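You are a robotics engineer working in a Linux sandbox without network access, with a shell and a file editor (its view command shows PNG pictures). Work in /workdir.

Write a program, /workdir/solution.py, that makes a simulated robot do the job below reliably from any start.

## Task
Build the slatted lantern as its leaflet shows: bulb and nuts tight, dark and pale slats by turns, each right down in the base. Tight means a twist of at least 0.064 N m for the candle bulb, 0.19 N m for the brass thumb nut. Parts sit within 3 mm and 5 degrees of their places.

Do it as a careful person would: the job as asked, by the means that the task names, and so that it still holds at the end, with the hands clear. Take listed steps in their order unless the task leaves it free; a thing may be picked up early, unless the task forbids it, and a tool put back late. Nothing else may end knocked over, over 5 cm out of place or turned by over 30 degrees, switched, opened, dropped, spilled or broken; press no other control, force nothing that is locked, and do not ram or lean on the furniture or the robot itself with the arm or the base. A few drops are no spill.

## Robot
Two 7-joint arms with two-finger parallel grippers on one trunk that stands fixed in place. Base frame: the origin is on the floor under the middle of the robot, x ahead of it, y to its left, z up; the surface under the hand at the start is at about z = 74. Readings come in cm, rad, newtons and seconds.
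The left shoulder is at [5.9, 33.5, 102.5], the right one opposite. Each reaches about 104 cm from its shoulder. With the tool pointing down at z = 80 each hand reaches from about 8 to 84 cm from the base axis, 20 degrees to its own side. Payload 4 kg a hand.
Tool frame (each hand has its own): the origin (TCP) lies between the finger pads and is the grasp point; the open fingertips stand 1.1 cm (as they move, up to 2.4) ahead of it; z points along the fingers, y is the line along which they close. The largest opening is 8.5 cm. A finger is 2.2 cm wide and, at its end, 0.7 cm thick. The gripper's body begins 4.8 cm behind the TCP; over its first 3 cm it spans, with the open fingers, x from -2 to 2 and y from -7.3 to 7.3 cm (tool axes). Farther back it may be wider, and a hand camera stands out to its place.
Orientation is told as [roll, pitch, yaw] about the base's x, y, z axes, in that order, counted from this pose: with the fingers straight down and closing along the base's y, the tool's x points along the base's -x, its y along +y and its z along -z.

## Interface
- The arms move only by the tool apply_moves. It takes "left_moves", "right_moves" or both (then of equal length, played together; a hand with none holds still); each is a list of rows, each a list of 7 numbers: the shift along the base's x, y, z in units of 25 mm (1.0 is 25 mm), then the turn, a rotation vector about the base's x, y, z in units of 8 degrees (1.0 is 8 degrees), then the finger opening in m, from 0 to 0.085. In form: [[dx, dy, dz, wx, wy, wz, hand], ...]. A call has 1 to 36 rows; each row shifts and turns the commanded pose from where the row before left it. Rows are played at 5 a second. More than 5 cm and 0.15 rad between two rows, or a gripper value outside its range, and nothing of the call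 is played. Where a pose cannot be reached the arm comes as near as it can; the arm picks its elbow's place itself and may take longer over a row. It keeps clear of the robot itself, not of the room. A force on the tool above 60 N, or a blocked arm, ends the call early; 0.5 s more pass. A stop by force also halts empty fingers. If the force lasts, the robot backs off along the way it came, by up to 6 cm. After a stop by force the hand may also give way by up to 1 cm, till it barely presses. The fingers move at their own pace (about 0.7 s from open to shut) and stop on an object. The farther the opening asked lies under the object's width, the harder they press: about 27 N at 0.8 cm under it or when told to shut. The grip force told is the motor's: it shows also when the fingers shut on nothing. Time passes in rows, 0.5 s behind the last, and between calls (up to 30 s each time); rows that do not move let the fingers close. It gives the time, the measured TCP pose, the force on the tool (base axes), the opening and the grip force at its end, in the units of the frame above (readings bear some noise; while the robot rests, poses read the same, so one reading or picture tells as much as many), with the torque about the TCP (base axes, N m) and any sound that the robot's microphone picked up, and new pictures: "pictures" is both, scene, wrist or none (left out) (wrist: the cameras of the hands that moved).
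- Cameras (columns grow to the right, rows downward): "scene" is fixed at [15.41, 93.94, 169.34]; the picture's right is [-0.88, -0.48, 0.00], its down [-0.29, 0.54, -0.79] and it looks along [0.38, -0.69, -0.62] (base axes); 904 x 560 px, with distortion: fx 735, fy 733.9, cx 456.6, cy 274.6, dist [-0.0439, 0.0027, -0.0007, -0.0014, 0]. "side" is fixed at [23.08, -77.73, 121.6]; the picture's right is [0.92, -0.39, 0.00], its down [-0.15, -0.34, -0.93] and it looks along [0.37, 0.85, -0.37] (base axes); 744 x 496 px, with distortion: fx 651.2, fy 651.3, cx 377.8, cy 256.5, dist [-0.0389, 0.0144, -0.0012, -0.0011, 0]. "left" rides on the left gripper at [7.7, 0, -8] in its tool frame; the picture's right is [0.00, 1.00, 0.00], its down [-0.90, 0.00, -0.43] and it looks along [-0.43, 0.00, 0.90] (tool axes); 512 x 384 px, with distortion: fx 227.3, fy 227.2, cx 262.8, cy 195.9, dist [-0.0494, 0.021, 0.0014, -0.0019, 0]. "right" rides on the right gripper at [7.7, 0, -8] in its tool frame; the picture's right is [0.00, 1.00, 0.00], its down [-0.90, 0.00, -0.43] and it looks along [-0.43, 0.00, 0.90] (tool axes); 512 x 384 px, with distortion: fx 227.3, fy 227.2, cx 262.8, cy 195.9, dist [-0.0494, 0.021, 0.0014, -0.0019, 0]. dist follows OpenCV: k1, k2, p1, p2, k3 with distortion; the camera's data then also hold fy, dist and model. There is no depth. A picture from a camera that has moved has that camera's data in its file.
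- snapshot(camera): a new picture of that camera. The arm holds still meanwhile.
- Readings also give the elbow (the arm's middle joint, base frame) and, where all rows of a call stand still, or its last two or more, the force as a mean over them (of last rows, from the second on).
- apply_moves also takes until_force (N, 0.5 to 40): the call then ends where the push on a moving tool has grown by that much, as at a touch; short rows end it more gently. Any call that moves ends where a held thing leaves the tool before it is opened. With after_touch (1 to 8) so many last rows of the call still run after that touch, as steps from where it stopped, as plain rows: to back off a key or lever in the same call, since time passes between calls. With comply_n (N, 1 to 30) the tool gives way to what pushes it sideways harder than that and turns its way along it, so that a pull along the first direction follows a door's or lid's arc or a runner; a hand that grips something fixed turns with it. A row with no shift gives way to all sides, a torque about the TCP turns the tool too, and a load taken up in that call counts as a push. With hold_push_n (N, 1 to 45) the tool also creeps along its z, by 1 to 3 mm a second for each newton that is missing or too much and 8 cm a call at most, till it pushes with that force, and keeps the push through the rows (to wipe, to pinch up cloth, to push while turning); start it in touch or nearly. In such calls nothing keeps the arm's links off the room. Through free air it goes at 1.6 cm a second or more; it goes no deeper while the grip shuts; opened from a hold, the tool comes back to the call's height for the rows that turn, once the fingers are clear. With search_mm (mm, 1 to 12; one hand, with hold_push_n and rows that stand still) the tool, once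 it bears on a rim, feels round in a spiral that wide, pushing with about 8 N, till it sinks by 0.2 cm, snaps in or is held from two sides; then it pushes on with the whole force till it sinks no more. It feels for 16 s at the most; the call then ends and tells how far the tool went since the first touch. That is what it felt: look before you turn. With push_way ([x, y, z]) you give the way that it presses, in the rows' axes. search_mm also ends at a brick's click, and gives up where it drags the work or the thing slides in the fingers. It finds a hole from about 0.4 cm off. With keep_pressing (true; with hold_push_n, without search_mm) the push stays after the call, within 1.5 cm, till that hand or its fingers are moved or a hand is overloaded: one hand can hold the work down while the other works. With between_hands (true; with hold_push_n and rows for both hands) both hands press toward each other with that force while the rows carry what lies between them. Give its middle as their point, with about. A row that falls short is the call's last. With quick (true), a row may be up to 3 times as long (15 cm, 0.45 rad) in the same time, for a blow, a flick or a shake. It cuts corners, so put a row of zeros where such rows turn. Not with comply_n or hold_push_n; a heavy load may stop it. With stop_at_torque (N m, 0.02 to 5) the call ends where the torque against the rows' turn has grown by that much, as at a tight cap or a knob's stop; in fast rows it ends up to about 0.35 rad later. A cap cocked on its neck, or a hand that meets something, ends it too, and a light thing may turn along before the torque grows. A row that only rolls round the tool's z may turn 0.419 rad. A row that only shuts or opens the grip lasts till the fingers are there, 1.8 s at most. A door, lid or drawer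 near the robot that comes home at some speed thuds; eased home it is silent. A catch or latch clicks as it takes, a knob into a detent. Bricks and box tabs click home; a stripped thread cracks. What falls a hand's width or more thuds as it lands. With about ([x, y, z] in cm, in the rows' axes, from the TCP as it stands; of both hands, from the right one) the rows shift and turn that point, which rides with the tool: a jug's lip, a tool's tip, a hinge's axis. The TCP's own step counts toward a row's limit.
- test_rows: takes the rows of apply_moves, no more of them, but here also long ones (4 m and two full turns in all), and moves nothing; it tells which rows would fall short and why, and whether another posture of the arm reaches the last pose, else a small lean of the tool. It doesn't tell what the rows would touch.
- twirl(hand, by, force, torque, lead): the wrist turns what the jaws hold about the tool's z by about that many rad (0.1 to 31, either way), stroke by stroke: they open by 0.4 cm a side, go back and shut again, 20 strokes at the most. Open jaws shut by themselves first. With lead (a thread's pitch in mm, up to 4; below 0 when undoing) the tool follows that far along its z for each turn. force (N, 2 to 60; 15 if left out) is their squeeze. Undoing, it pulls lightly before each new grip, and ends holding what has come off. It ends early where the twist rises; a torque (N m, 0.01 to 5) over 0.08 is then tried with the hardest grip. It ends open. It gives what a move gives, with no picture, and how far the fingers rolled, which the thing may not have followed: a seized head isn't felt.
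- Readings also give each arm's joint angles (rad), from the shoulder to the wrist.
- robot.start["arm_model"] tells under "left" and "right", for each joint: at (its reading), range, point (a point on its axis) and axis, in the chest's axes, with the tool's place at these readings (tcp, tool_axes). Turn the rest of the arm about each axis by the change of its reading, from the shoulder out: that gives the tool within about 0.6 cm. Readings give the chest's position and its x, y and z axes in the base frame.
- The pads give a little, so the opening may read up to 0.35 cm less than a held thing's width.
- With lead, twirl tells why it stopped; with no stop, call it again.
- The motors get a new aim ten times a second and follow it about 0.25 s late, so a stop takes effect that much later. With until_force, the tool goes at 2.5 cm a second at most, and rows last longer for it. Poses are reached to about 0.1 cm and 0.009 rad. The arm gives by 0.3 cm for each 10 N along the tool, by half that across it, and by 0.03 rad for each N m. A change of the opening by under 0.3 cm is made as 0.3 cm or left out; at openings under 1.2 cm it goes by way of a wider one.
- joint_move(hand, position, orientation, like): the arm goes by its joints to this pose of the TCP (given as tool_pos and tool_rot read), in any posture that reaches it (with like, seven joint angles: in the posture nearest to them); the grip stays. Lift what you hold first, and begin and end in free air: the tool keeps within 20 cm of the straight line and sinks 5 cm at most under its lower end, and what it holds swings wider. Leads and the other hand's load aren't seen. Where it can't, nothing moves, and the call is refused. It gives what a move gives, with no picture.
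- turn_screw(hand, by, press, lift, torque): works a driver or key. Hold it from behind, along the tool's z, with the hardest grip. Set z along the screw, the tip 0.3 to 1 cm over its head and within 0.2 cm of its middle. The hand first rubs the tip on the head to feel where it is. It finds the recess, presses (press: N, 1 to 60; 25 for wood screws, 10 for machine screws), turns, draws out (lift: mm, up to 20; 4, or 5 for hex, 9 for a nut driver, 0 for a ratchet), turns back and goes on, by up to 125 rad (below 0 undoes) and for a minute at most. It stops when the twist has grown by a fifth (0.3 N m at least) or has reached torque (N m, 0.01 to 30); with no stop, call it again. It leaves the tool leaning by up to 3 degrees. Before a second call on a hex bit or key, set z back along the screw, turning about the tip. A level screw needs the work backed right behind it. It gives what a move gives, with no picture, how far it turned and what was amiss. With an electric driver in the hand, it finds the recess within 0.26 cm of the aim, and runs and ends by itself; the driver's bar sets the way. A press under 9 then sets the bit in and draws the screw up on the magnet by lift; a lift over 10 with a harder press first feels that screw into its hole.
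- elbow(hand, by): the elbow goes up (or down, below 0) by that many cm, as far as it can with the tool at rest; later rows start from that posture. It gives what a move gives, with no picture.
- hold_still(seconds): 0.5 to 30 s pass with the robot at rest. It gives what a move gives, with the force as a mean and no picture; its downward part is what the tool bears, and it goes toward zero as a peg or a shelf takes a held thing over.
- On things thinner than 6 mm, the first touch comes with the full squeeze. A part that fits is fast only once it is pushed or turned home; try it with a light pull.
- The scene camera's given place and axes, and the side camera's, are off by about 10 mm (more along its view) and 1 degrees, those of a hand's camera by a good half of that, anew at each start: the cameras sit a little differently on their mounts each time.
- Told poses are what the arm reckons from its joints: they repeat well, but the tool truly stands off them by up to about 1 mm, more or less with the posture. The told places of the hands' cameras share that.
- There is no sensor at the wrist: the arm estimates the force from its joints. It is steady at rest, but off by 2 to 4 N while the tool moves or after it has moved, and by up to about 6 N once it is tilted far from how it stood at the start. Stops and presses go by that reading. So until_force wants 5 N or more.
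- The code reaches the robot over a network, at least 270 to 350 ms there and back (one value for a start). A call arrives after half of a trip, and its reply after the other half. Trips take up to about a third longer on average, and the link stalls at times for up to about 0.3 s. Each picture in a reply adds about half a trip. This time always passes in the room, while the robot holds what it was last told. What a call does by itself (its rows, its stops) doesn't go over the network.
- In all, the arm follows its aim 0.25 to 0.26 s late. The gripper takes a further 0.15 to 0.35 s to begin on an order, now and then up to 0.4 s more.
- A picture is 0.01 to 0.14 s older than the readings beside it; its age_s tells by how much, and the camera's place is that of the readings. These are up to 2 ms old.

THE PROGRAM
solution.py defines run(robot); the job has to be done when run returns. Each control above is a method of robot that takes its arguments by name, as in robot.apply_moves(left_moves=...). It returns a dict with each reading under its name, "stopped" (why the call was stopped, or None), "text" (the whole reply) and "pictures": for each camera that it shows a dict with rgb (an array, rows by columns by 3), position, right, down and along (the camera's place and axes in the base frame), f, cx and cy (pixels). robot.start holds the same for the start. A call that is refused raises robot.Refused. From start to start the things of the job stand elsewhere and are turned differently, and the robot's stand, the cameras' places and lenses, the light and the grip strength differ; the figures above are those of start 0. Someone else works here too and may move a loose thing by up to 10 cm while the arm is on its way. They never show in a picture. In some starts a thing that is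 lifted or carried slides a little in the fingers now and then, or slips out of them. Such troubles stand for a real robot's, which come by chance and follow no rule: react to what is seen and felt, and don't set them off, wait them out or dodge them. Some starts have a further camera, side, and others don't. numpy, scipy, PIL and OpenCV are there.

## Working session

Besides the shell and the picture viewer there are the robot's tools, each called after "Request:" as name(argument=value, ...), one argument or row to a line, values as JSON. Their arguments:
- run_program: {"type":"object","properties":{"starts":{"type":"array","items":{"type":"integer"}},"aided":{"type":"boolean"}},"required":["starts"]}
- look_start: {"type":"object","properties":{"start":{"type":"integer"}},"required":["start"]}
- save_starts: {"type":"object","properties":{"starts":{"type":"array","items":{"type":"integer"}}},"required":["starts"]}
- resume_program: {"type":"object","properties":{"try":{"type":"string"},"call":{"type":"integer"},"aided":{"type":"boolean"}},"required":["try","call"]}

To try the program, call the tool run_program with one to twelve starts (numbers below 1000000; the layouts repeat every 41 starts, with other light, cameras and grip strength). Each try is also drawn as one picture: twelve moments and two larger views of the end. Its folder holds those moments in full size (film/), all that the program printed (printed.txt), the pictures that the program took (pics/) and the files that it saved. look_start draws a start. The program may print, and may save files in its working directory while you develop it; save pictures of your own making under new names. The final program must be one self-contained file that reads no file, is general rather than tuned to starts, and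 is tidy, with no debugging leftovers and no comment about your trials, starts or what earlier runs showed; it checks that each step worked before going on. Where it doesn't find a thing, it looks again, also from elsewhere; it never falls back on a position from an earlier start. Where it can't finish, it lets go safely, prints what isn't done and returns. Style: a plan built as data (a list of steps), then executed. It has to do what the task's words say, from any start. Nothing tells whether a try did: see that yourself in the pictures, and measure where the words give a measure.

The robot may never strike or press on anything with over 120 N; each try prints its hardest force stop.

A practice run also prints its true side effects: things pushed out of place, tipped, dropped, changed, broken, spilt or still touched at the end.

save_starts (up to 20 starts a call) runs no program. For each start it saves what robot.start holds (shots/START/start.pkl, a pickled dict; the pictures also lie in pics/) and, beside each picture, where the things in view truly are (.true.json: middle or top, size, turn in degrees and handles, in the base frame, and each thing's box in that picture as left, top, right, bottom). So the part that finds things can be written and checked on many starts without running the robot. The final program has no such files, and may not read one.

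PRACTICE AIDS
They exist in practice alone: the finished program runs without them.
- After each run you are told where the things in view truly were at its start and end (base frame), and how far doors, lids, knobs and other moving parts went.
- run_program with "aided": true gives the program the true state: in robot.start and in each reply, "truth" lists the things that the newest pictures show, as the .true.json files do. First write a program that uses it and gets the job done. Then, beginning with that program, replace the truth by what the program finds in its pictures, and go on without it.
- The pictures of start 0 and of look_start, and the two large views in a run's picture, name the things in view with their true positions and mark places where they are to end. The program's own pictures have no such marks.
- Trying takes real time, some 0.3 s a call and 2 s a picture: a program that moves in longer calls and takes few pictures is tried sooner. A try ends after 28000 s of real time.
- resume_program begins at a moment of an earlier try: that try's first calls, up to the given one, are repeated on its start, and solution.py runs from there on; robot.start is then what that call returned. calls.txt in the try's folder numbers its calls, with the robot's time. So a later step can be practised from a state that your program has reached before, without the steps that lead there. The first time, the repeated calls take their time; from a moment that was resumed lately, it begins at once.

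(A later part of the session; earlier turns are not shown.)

View /workdir/v/a.png

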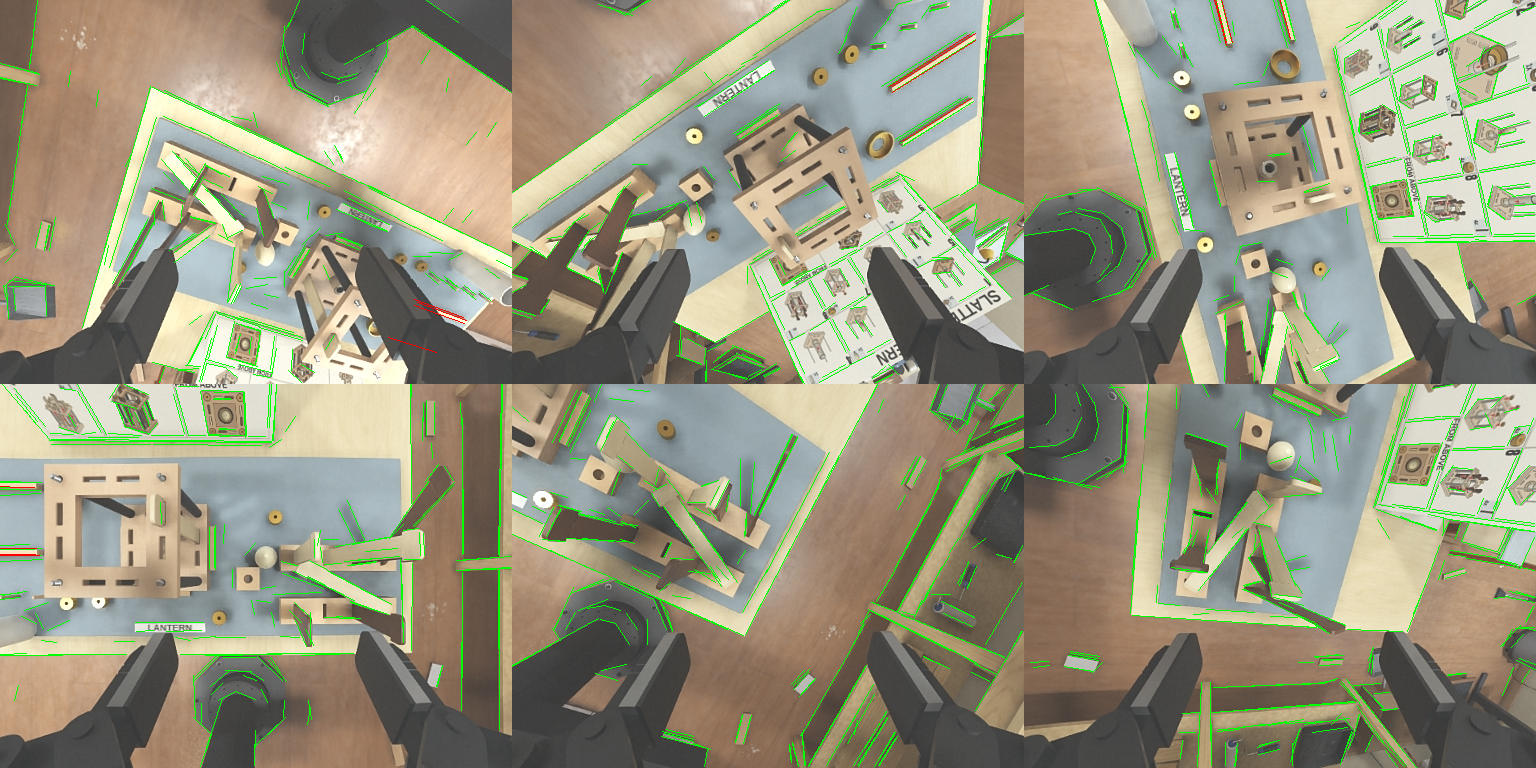

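```bash
cd /workdir/dev; wc -l src/*.py lines.py; cat src/a_geom.py src/b_arm.py
```

```text
   228 src/a_geom.py
   232 src/b_arm.py
   157 src/c_kit.py
   357 src/d_plan.py
   287 src/e_view.py
   223 src/f_find.py
   141 src/g_cell.py
   413 src/h_steps.py
    85 src/i_run.py
    68 lines.py
  2191 total
import math
from dataclasses import dataclass, field, replace
from functools import cached_property, lru_cache
from itertools import combinations, islice, product, takewhile

import cv2
import numpy as np
from scipy import ndimage
from scipy.optimize import least_squares
from scipy.spatial.transform import Rotation

# ----------------------------------------------------------------------------------------------
# Poses and solids. Lengths are in cm, angles in rad; a pose is a 4 x 4 matrix.
# ----------------------------------------------------------------------------------------------

DEG = math.pi / 180
X, Y, Z = np.eye(3)
DOWN = np.diag([-1.0, 1.0, -1.0])


class Trouble(Exception):
    """A step did not work out."""


def unit(v):
    v = np.asarray(v, float)
    return v / np.maximum(np.linalg.norm(v, axis=-1, keepdims=True), 1e-12)


def length(v):
    return float(np.linalg.norm(v))


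def wrap(angle, period=2 * math.pi):
    return (angle + period / 2) % period - period / 2


def turn(vector):
    return cv2.Rodrigues(np.asarray(vector, float))[0]


def turn_vector(matrix):
    return Rotation.from_matrix(matrix).as_rotvec()


def turn_between(a, b):
    """The smallest turn that takes direction a to direction b."""
    axis = np.cross(a, b)
    if length(axis) < 1e-9:
        return np.eye(3) if np.dot(a, b) > 0 else turn(math.pi * unit(np.cross(a, [0.3, 0.9, 0.1])))
    return turn(unit(axis) * math.atan2(length(axis), np.dot(a, b)))


def angle_between(a, b):
    return math.atan2(length(np.cross(a, b)), np.dot(a, b))


def pose(position=(0, 0, 0), axes=None):
    result = np.eye(4)
    result[:3, 3] = position
    if axes is not None:
        result[:3, :3] = axes
    return result


def inverse(p):
    return pose(-p[:3, :3].T @ p[:3, 3], p[:3, :3].T)


def carry(p, points):
    return np.asarray(points, float) @ p[:3, :3].T + p[:3, 3]


def shifted(p, shift):
    return pose(shift) @ p


def turned(p, vector, about):
    return pose(about, turn(vector)) @ pose(-np.asarray(about)) @ p


def gap_between(a, b):
    """Distance and angle between two poses."""
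    return length(a[:3, 3] - b[:3, 3]), length(turn_vector(a[:3, :3] @ b[:3, :3].T))


def heading(p):
    return math.atan2(p[1, 0], p[0, 0])


def tilt(p):
    return angle_between(p[:3, 2], Z)


def facing(yaw, lean):
    """Tool axes with the fingers leaning from straight down toward yaw; the camera trails."""
    return turn(yaw * Z) @ turn(-lean * Y) @ DOWN


@dataclass
class Solid:
    """A box, a cylinder along z or an ellipsoid, by its middle pose and its half sizes."""
    form: str
    place: np.ndarray
    half: np.ndarray
    bore: float = 0.0

    def at(self, p):
        return Solid(self.form, p @ self.place, self.half, self.bore)

    def distance(self, points):
        local = (points - self.place[:3, 3]) @ self.place[:3, :3]
        if self.form == "egg":
            size = np.linalg.norm(local / self.half, axis=-1)
            return size * (size - 1) / np.maximum(np.linalg.norm(local / self.half ** 2, axis=-1), 1e-9)
        if self.form == "box":
            out = np.abs(local) - self.half
        else:
            out = np.stack([np.hypot(local[..., 0], local[..., 1]) - self.half[0],
                            np.abs(local[..., 2]) - self.half[2]], -1)
        return np.linalg.norm(np.maximum(out, 0), axis=-1) + np.minimum(out.max(-1), 0)

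    def extent(self):
        reach = np.abs(self.place[:3, :3]) @ self.half
        return self.place[:3, 3] - reach, self.place[:3, 3] + reach

    def skin(self, spacing):
        """Points spread over the surface."""
        ticks = [np.linspace(-h, h, max(2, math.ceil(2 * h / spacing) + 1)) for h in self.half]
        if self.form == "box":
            points = np.stack(np.meshgrid(*ticks), -1).reshape(-1, 3)
            return carry(self.place, points[(np.abs(points) >= self.half - 1e-9).any(1)])
        count = max(8, math.ceil(2 * math.pi * self.half[0] / spacing))
        angle, z = np.meshgrid(np.arange(count) * 2 * math.pi / count, ticks[2])
        radius = self.half[0] * (np.sqrt(np.maximum(1 - (z / self.half[2]) ** 2, 0)) if self.form == "egg" else 1)
        return carry(self.place, np.stack([radius * np.cos(angle), radius * np.sin(angle), z], -1).reshape(-1, 3))

    def blocks(self, eye, points, slack=0.08):
        """Which of the sight lines from the eye to the points pass through this solid."""
        half = np.maximum(self.half - slack, 0.02)
        start = (eye - self.place[:3, 3]) @ self.place[:3, :3] / half
        way = (points - eye) @ self.place[:3, :3] / half
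        enter, leave = np.zeros(len(points)), np.ones(len(points))
        round_axes = {"box": 0, "rod": 2, "egg": 3}[self.form]
        if round_axes:
            s, w = start[:round_axes], way[:, :round_axes]
            a, b = np.maximum((w * w).sum(1), 1e-12), w @ s
            root = np.sqrt(np.maximum(b * b - a * (s @ s - 1), 0))
            enter, leave = np.maximum(enter, (-b - root) / a), np.minimum(leave, (-b + root) / a)
        for k in range(round_axes, 3):
            w = np.where(np.abs(way[:, k]) < 1e-9, 1e-9, way[:, k])
            near, far = (-1 - start[k]) / w, (1 - start[k]) / w
            enter, leave = np.maximum(enter, np.minimum(near, far)), np.minimum(leave, np.maximum(near, far))
        blocked = leave > enter
        if self.bore:
            ends = [np.hypot(*(start[:2] + t[:, None] * way[:, :2]).T) * half[0] for t in (enter, leave)]
            blocked &= np.maximum(*ends) > self.bore + slack
        return blocked

    def outline(self, eye, spacing):
        """The edges that face the eye: points, directions, the way into the solid, and whether each is a contour."""
        eye, half, edges = carry(inverse(self.place), eye), self.half, []

        def ticks(size, least=1):
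            count = max(least, round(size / spacing))
            return (np.arange(count)[:, None] + 0.5) / count

        def add(points, along, inward, faces):
            columns = [np.broadcast_to(v, points.shape) for v in (points, along, inward, np.reshape(faces, (-1, 1)))]
            edges.append(np.stack(columns, 1)[columns[3][:, 0] > 0])

        if self.form == "box":
            for k, a, b in product(range(3), (-1, 1), (-1, 1)):
                u, v, w = np.roll(np.eye(3), -k, 0) * [[1], [a], [b]]
                if half[k] > 0.1:
                    add(half * (v + w + (2 * ticks(2 * half[k]) - 1) * u), u, -v - w,
                        sum(eye @ n > half @ np.abs(n) for n in (v, w)))
        else:
            angle = 2 * math.pi * ticks(2 * math.pi * half[0], 10)
            if self.form == "rod":
                out = np.cos(angle) * X + np.sin(angle) * Y
                for s in (-1, 1):
                    add(half * (out + s * Z), np.cross(Z, out), -out - s * Z, (out @ eye > half[0]) + int(s * eye[2] > half[2]))
                    side = math.atan2(eye[1], eye[0]) + s * math.acos(min(half[0] / max(length(eye[:2]), 1e-6), 1))
                    flank = np.array([math.cos(side), math.sin(side), 0])
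                    add(half * (flank + (2 * ticks(2 * half[2]) - 1) * Z), Z, -flank, int(half[2] > 0.1 and length(eye[:2]) > half[0]))
            else:
                angle = 2 * math.pi * ticks(math.pi * (half[0] + half[2]))
                ahead, far = unit(eye / half), length(eye / half)
                side = unit(np.cross(ahead, (0.01, 0.02, 1)))
                out = np.cos(angle) * side + np.sin(angle) * np.cross(ahead, side)
                add(half * (ahead / far + math.sqrt(max(1 - far ** -2, 0)) * out), unit(half * np.cross(ahead, out)), -half * out, 1)
        edges, axes = np.concatenate(edges), self.place[:3, :3].T
        return carry(self.place, edges[:, 0]), edges[:, 1] @ axes, edges[:, 2] @ axes, edges[:, 3, 0] == 1


def box(x, y, z):
    """A box between two bounds along each axis."""
    bounds = np.array([x, y, z], float)
    return Solid("box", pose(bounds.mean(1)), np.abs(bounds[:, 1] - bounds[:, 0]) / 2)


def rod(radius, low, high, x=0.0, y=0.0, form="rod", bore=0.0):
    return Solid(form, pose((x, y, (low + high) / 2)), np.array([radius, radius, (high - low) / 2]), bore)


def bar(a, b, half_x, half_y, form="box"):
    """A box or cylinder that runs from point a to point b."""
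    a, b = np.asarray(a, float), np.asarray(b, float)
    return Solid(form, pose((a + b) / 2, turn_between(Z, unit(b - a))), np.array([half_x, half_y, length(b - a) / 2]))


def clearance(points, margins, solids, cap=1.5):
    """The least room, beyond their margins, between some points and some solids."""
    points = points.reshape(-1, 3)
    margins = np.resize(margins, len(points))
    reach = cap + margins.max()
    low, high = points.min(0) - reach, points.max(0) + reach
    least = cap
    for solid in solids:
        a, b = solid.extent()
        if (a > high).any() or (b < low).any():
            continue
        near = ((points > a - reach) & (points < b + reach)).all(1)
        if near.any():
            least = min(least, (solid.distance(points[near]) - margins[near]).min())
    return least


# ----------------------------------------------------------------------------------------------
# The hand's shape, the arm's reach and its moves
# ----------------------------------------------------------------------------------------------

WIDEST = 8.5
FINGER_SOLIDS = 14                          # so many of the hand's solids lie ahead of its camera
FAR_REACH, NEAR_REACH = 72.6, 27.0          # shoulder to wrist
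ROLL_RANGE = (-2.85, 3.3)                   # the last joint; the elbow swings out for the upper end
CAMERA_MOUNT = pose((7.7, 0, -8.05), turn(-0.445 * Y) @ turn(math.pi / 2 * Z))


def fingertip(opening):
    """How far the fingertips stand ahead of the TCP."""
    return 1.1 + 0.93 * (math.sqrt(5.715 ** 2 - (opening / 2 - 0.49) ** 2) - 4.3)


@lru_cache(None)
def hand_solids(opening):
    """The hand in its tool frame, as pairs of a solid and the room to keep round it."""
    tip, half = fingertip(opening), opening / 2
    knuckle = 5.2 + 0.16 * opening, -6.3 - 0.27 * opening
    solids = []
    for s in (-1, 1):
        joint = (0, s * (half + 1.9), tip - 4.5)
        solids += [(box((-1.1, 1.1), (s * half, s * (half + 0.75)), (tip - 3.8, tip)), 0.08),
                   (box((-0.75, 0.75), (s * (half + 0.7), s * (half + 1.3)), (tip - 4.2, tip - 1.6)), 0.15),
                   (box((-1.9, 1.9), (s * (half + 0.1), s * (half + 1.6)), (tip - 5.3, tip - 3.9)), 0.25),
                   (box((-1.4, 1.4), (s * (half + 1.6), s * (half + 2.9)), (tip - 5.6, tip - 3.9)), 0.25),
                   (bar(joint, (0, s * knuckle[0], knuckle[1] - 0.6), 1.4, 0.7), 0.3),
                   (bar((0, s * (half + 0.8), tip - 4.8), (0, s * 1.3, -7.6), 1.9, 0.6), 0.3)]
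    solids += [(box((-2, 2), (-4.2, 4.2), (-10, -6.5)), 0.4),
               (box((-2, 2), (-2, 2), (-6.5, -4.8)), 0.3),
               (rod(3.9, -22, -9.7), 0.4),
               (rod(4.7, -35, -22), 0.8),
               (box((-5.8, -2), (-1.7, 1.7), (-11.8, -8)), 0.4),
               (box((3.5, 7.4), (-4.6, 4.6), (-16.3, -13.4)), 0.5),
               (bar((3.6, 0, -12.1), (7.2, 0, -10.2), 0.6, 0.6), 0.5),
               (bar((7.65, 0, -8.3), (8.75, 0, -10.9), 1.3, 1.4), 0.6)]
    return solids


@lru_cache(None)
def hand_skin(opening):
    """Points on the hand, and the room that each is to keep."""
    skins = [(solid.skin(0.75 if room < 0.2 else 1.0 if room < 0.7 else 1.8), room)
             for solid, room in hand_solids(opening)]
    return np.vstack([s for s, _ in skins]), np.concatenate([np.full(len(s), room) for s, room in skins])


def swing_and_yaw(axes):
    """Splits tool axes into a yaw about the vertical and the level turn that follows it."""
    swing = turn_between(-Z, axes[:, 2])
    return turn_vector(swing), heading(swing.T @ axes @ DOWN)


def line(a, b, step=2.0, turn_step=0.1):
    """Poses on the straight way from a to b, without a."""
    distance, angle = gap_between(a, b)
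    count = max(1, math.ceil(max(distance / step, angle / turn_step)))
    vector = turn_vector(b[:3, :3] @ a[:3, :3].T)
    return [pose(a[:3, 3] + t * (b[:3, 3] - a[:3, 3]), turn(t * vector) @ a[:3, :3])
            for t in np.arange(1, count + 1) / count]


class Arm:
    """One arm: what it can reach, what it was last told, and its moves."""

    def __init__(self, robot, side):
        self.robot, self.side = robot, side
        self.sign = 1 if side == "left" else -1
        model = robot.start["arm_model"][side]
        points = np.array(model["point"]) + robot.start["chest position"]
        tcp = np.array(model["tcp"]) + robot.start["chest position"]
        self.shoulder = points[1]
        self.links = length(points[3] - points[1]), length(points[5] - points[3]), length(tcp - points[5])
        self.read(robot.start)
        self.aim = self.tool.copy()
        self.grip = WIDEST
        self.held = None
        self.lens_error, self.white = np.eye(4), np.full(3, 150.0)
        self.flange = np.eye(3)
        self.flange = self.joint_axes(self.joints).T @ self.mirror(self.tool[:3, :3])

    def read(self, reply):
        def value(name):
            return np.array(reply[f"{self.side}_{name}"], float)
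        self.reply = reply
        self.tool = pose(value("tool_pos"), Rotation.from_euler("xyz", value("tool_rot")).as_matrix() @ DOWN)
        self.force, self.torque = value("contact_force"), value("torque")
        self.opening, self.squeeze = float(value("opening")), float(value("finger_force"))
        self.joints, self.elbow = value("joint angles"), value("elbow")

    # Reach

    def mirror(self, axes):
        flip = np.diag([1.0, self.sign, 1.0])
        return flip @ axes @ flip

    @staticmethod
    def joint_axes(joints):
        axes = np.eye(3)
        for angle, axis in zip(joints, (-Z, Y, Z, Y, Z, Y, Z)):
            axes = axes @ turn(angle * axis)
        return axes

    def wrist(self, tool):
        return tool[:3, 3] - self.links[2] * tool[:3, 2]

    def stretch(self, tool):
        return length(self.wrist(tool) - self.shoulder)

    def elbow_for(self, tool, swivel=0.5):
        """Where the elbow is when it is swung outward from its highest place by the swivel."""
        upper, fore, _ = self.links
        span = min(max(self.stretch(tool), 12.0), upper + fore - 0.01)
        along = unit(self.wrist(tool) - self.shoulder)
        out = unit(np.cross(Z, along))
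        foot = (upper ** 2 - fore ** 2 + span ** 2) / (2 * span)
        away = math.cos(swivel) * np.cross(along, out) + math.sin(swivel) * self.sign * out
        return self.shoulder + foot * along + math.sqrt(upper ** 2 - foot ** 2) * away

    def wrist_joints(self, tool):
        """The bend of the wrist and the roll of the last joint in the usual posture."""
        flip = np.array([1.0, self.sign, 1.0])
        fore = unit(self.wrist(tool) - self.elbow_for(tool)) * flip
        local = (self.mirror(tool[:3, :3]) @ self.flange.T).T @ fore
        roll = math.atan2(local[1], -local[0])
        return math.acos(np.clip(local[2], -1, 1)), (roll - ROLL_RANGE[1]) % (2 * math.pi) + ROLL_RANGE[1] - 2 * math.pi

    def strain(self, tool):
        """0 for an easy pose, rising to 1 at the limit of what the arm can do."""
        stretch = self.stretch(tool)
        bend, roll = self.wrist_joints(tool)
        return max(0.0, (stretch - FAR_REACH) / 4 + 1, (NEAR_REACH - stretch) / 6 + 1, (bend - 1.65) / 0.3,
                   (0.7 - bend) / 0.4, (roll - ROLL_RANGE[1]) / 0.5 + 1, (ROLL_RANGE[0] - roll) / 0.3 + 1)

    def within_reach(self, tool):
        """The pose, leaned toward the shoulder about its TCP as far as the reach demands."""
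        inward = self.shoulder - tool[:3, 3]
        for _ in range(60):
            if self.stretch(tool) <= FAR_REACH and self.wrist_joints(tool)[0] < 1.92:
                break
            tool = turned(tool, DEG * unit(np.cross(-tool[:3, 2], inward)), tool[:3, 3])
        return tool

    def sweep(self, a, b):
        """Poses from a to b that roll the hand the way round that its last joint allows."""
        (swing_a, yaw_a), (swing_b, yaw_b) = swing_and_yaw(a[:3, :3]), swing_and_yaw(b[:3, :3])
        first = self.wrist_joints(a)[1]
        if a is self.tool:
            first = self.joints[6] + wrap(first - self.joints[6])
        for pace, extra in product((1, 0.5, 2), (0, 2 * math.pi, -2 * math.pi)):
            yaw = wrap(yaw_b - yaw_a) + extra
            count = max(1, math.ceil(max(length(b[:3, 3] - a[:3, 3]) / 4, (abs(yaw) + length(swing_b - swing_a)) / 0.14)))
            path = [self.within_reach(pose(a[:3, 3] + t ** pace * (b[:3, 3] - a[:3, 3]),
                                           turn(swing_a + t ** pace * (swing_b - swing_a)) @ facing(yaw_a + t * yaw, 0)))
                    for t in np.arange(1, count + 1) / count]
            rolls = [first] + [self.wrist_joints(p)[1] for p in path]
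            steady = np.unwrap(rolls)
            if abs(steady[-1] - rolls[-1]) < 1 and min(first, ROLL_RANGE[0]) - 0.15 < steady.min() <= steady.max() < max(first, ROLL_RANGE[1]) + 0.15:
                return path
        return None

    def forearm(self, tool=None):
        if tool is None:
            return bar(self.wrist(self.tool), self.elbow, 5, 5, "rod")
        return bar(self.wrist(tool), self.elbow_for(tool), 5, 5, "rod")

    def solids(self, tool=None, opening=None):
        """The hand and the forearm, where they stand or at a pose."""
        hand = hand_solids(round(self.opening if opening is None else opening, 1))
        return [solid.at(self.tool if tool is None else tool) for solid, _ in hand] + [self.forearm(tool)]

    def load(self):
        """Where the held part is."""
        return self.tool @ self.held.offset

    def grips_something(self, width):
        return width - 0.3 < self.opening < width + 0.45

    # Moves

    def rows(self, path, rest=0, quick=False):
        rows, last = [], self.aim
        for goal in path:
            for p in line(last, goal, 4.8, 0.3 if quick else 0.145):
                rows.append([*((p[:3, 3] - last[:3, 3]) / 2.5), *(turn_vector(p[:3, :3] @ last[:3, :3].T) / (8 * DEG))])
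                last = p
        return [[float(v) for v in (*row, self.grip / 100)] for row in rows + [[0] * 6] * rest]

    def follow(self, path, rest=0, **options):
        """Plays a path; tells why it ended early, or None."""
        rows = self.rows(path, rest, "quick" in options)
        size = math.ceil(len(rows) / math.ceil(len(rows) / 36))
        for first in range(0, len(rows), size):
            self.read(self.robot.apply_moves(**{f"{self.side}_moves": rows[first:first + size]}, **options))
            if self.reply["stopped"]:
                break
        goal = path[-1] if path else self.aim
        distance, angle = gap_between(self.tool, goal)
        missed = "the arm fell short" if distance > 1.2 or angle > 0.07 else None
        self.aim = self.tool.copy() if self.reply["stopped"] or missed else goal.copy()
        return self.reply["stopped"] or missed

    def go(self, path, **options):
        """Plays a path through free air."""
        self.aim = self.tool.copy()
        why = self.follow(path, **options) if path else None
        if why:
            raise Trouble(f"the {self.side} arm stopped: {why}")
        if self.held and not self.grips_something(self.held.width):
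            raise Trouble(f"the {self.held.part.kind.name} slipped out of the {self.side} hand")

    def nudge(self, goal, step=2.0, **options):
        """A straight move by which the measured pose is to get to the goal; the arm's aims lie 1 mm and 0.5 deg apart."""
        swing = turn_vector(goal[:3, :3] @ self.tool[:3, :3].T)
        axes = turn(swing * (np.abs(swing) > 0.33 * DEG)) @ self.aim[:3, :3]
        return self.follow(line(self.aim, pose(self.aim[:3, 3] + np.round(goal[:3, 3] - self.tool[:3, 3], 1), axes), step), **options)

    def unwind(self):
        """Brings a shoulder that is folded over backward into the usual posture, in which the arm reaches farther."""
        if self.joints[1] < 0 and abs(self.joints[0]) > math.pi / 2:
            self.go(line(self.tool, shifted(self.tool, max(110 - self.tool[2, 3], 0) * Z)))
            like = wrap(self.joints * (1, -1, 1, 1, 1, 1, 1) + (math.pi, 0, math.pi, 0, 0, 0, 0))
            self.read(self.robot.joint_move(hand=self.side, position=self.reply[f"{self.side}_tool_pos"],
                                            orientation=self.reply[f"{self.side}_tool_rot"], like=like.tolist()))
            self.aim = self.tool.copy()

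        self.grip = min(max(opening, 0.0), WIDEST)
        self.follow([], rest=1)
```

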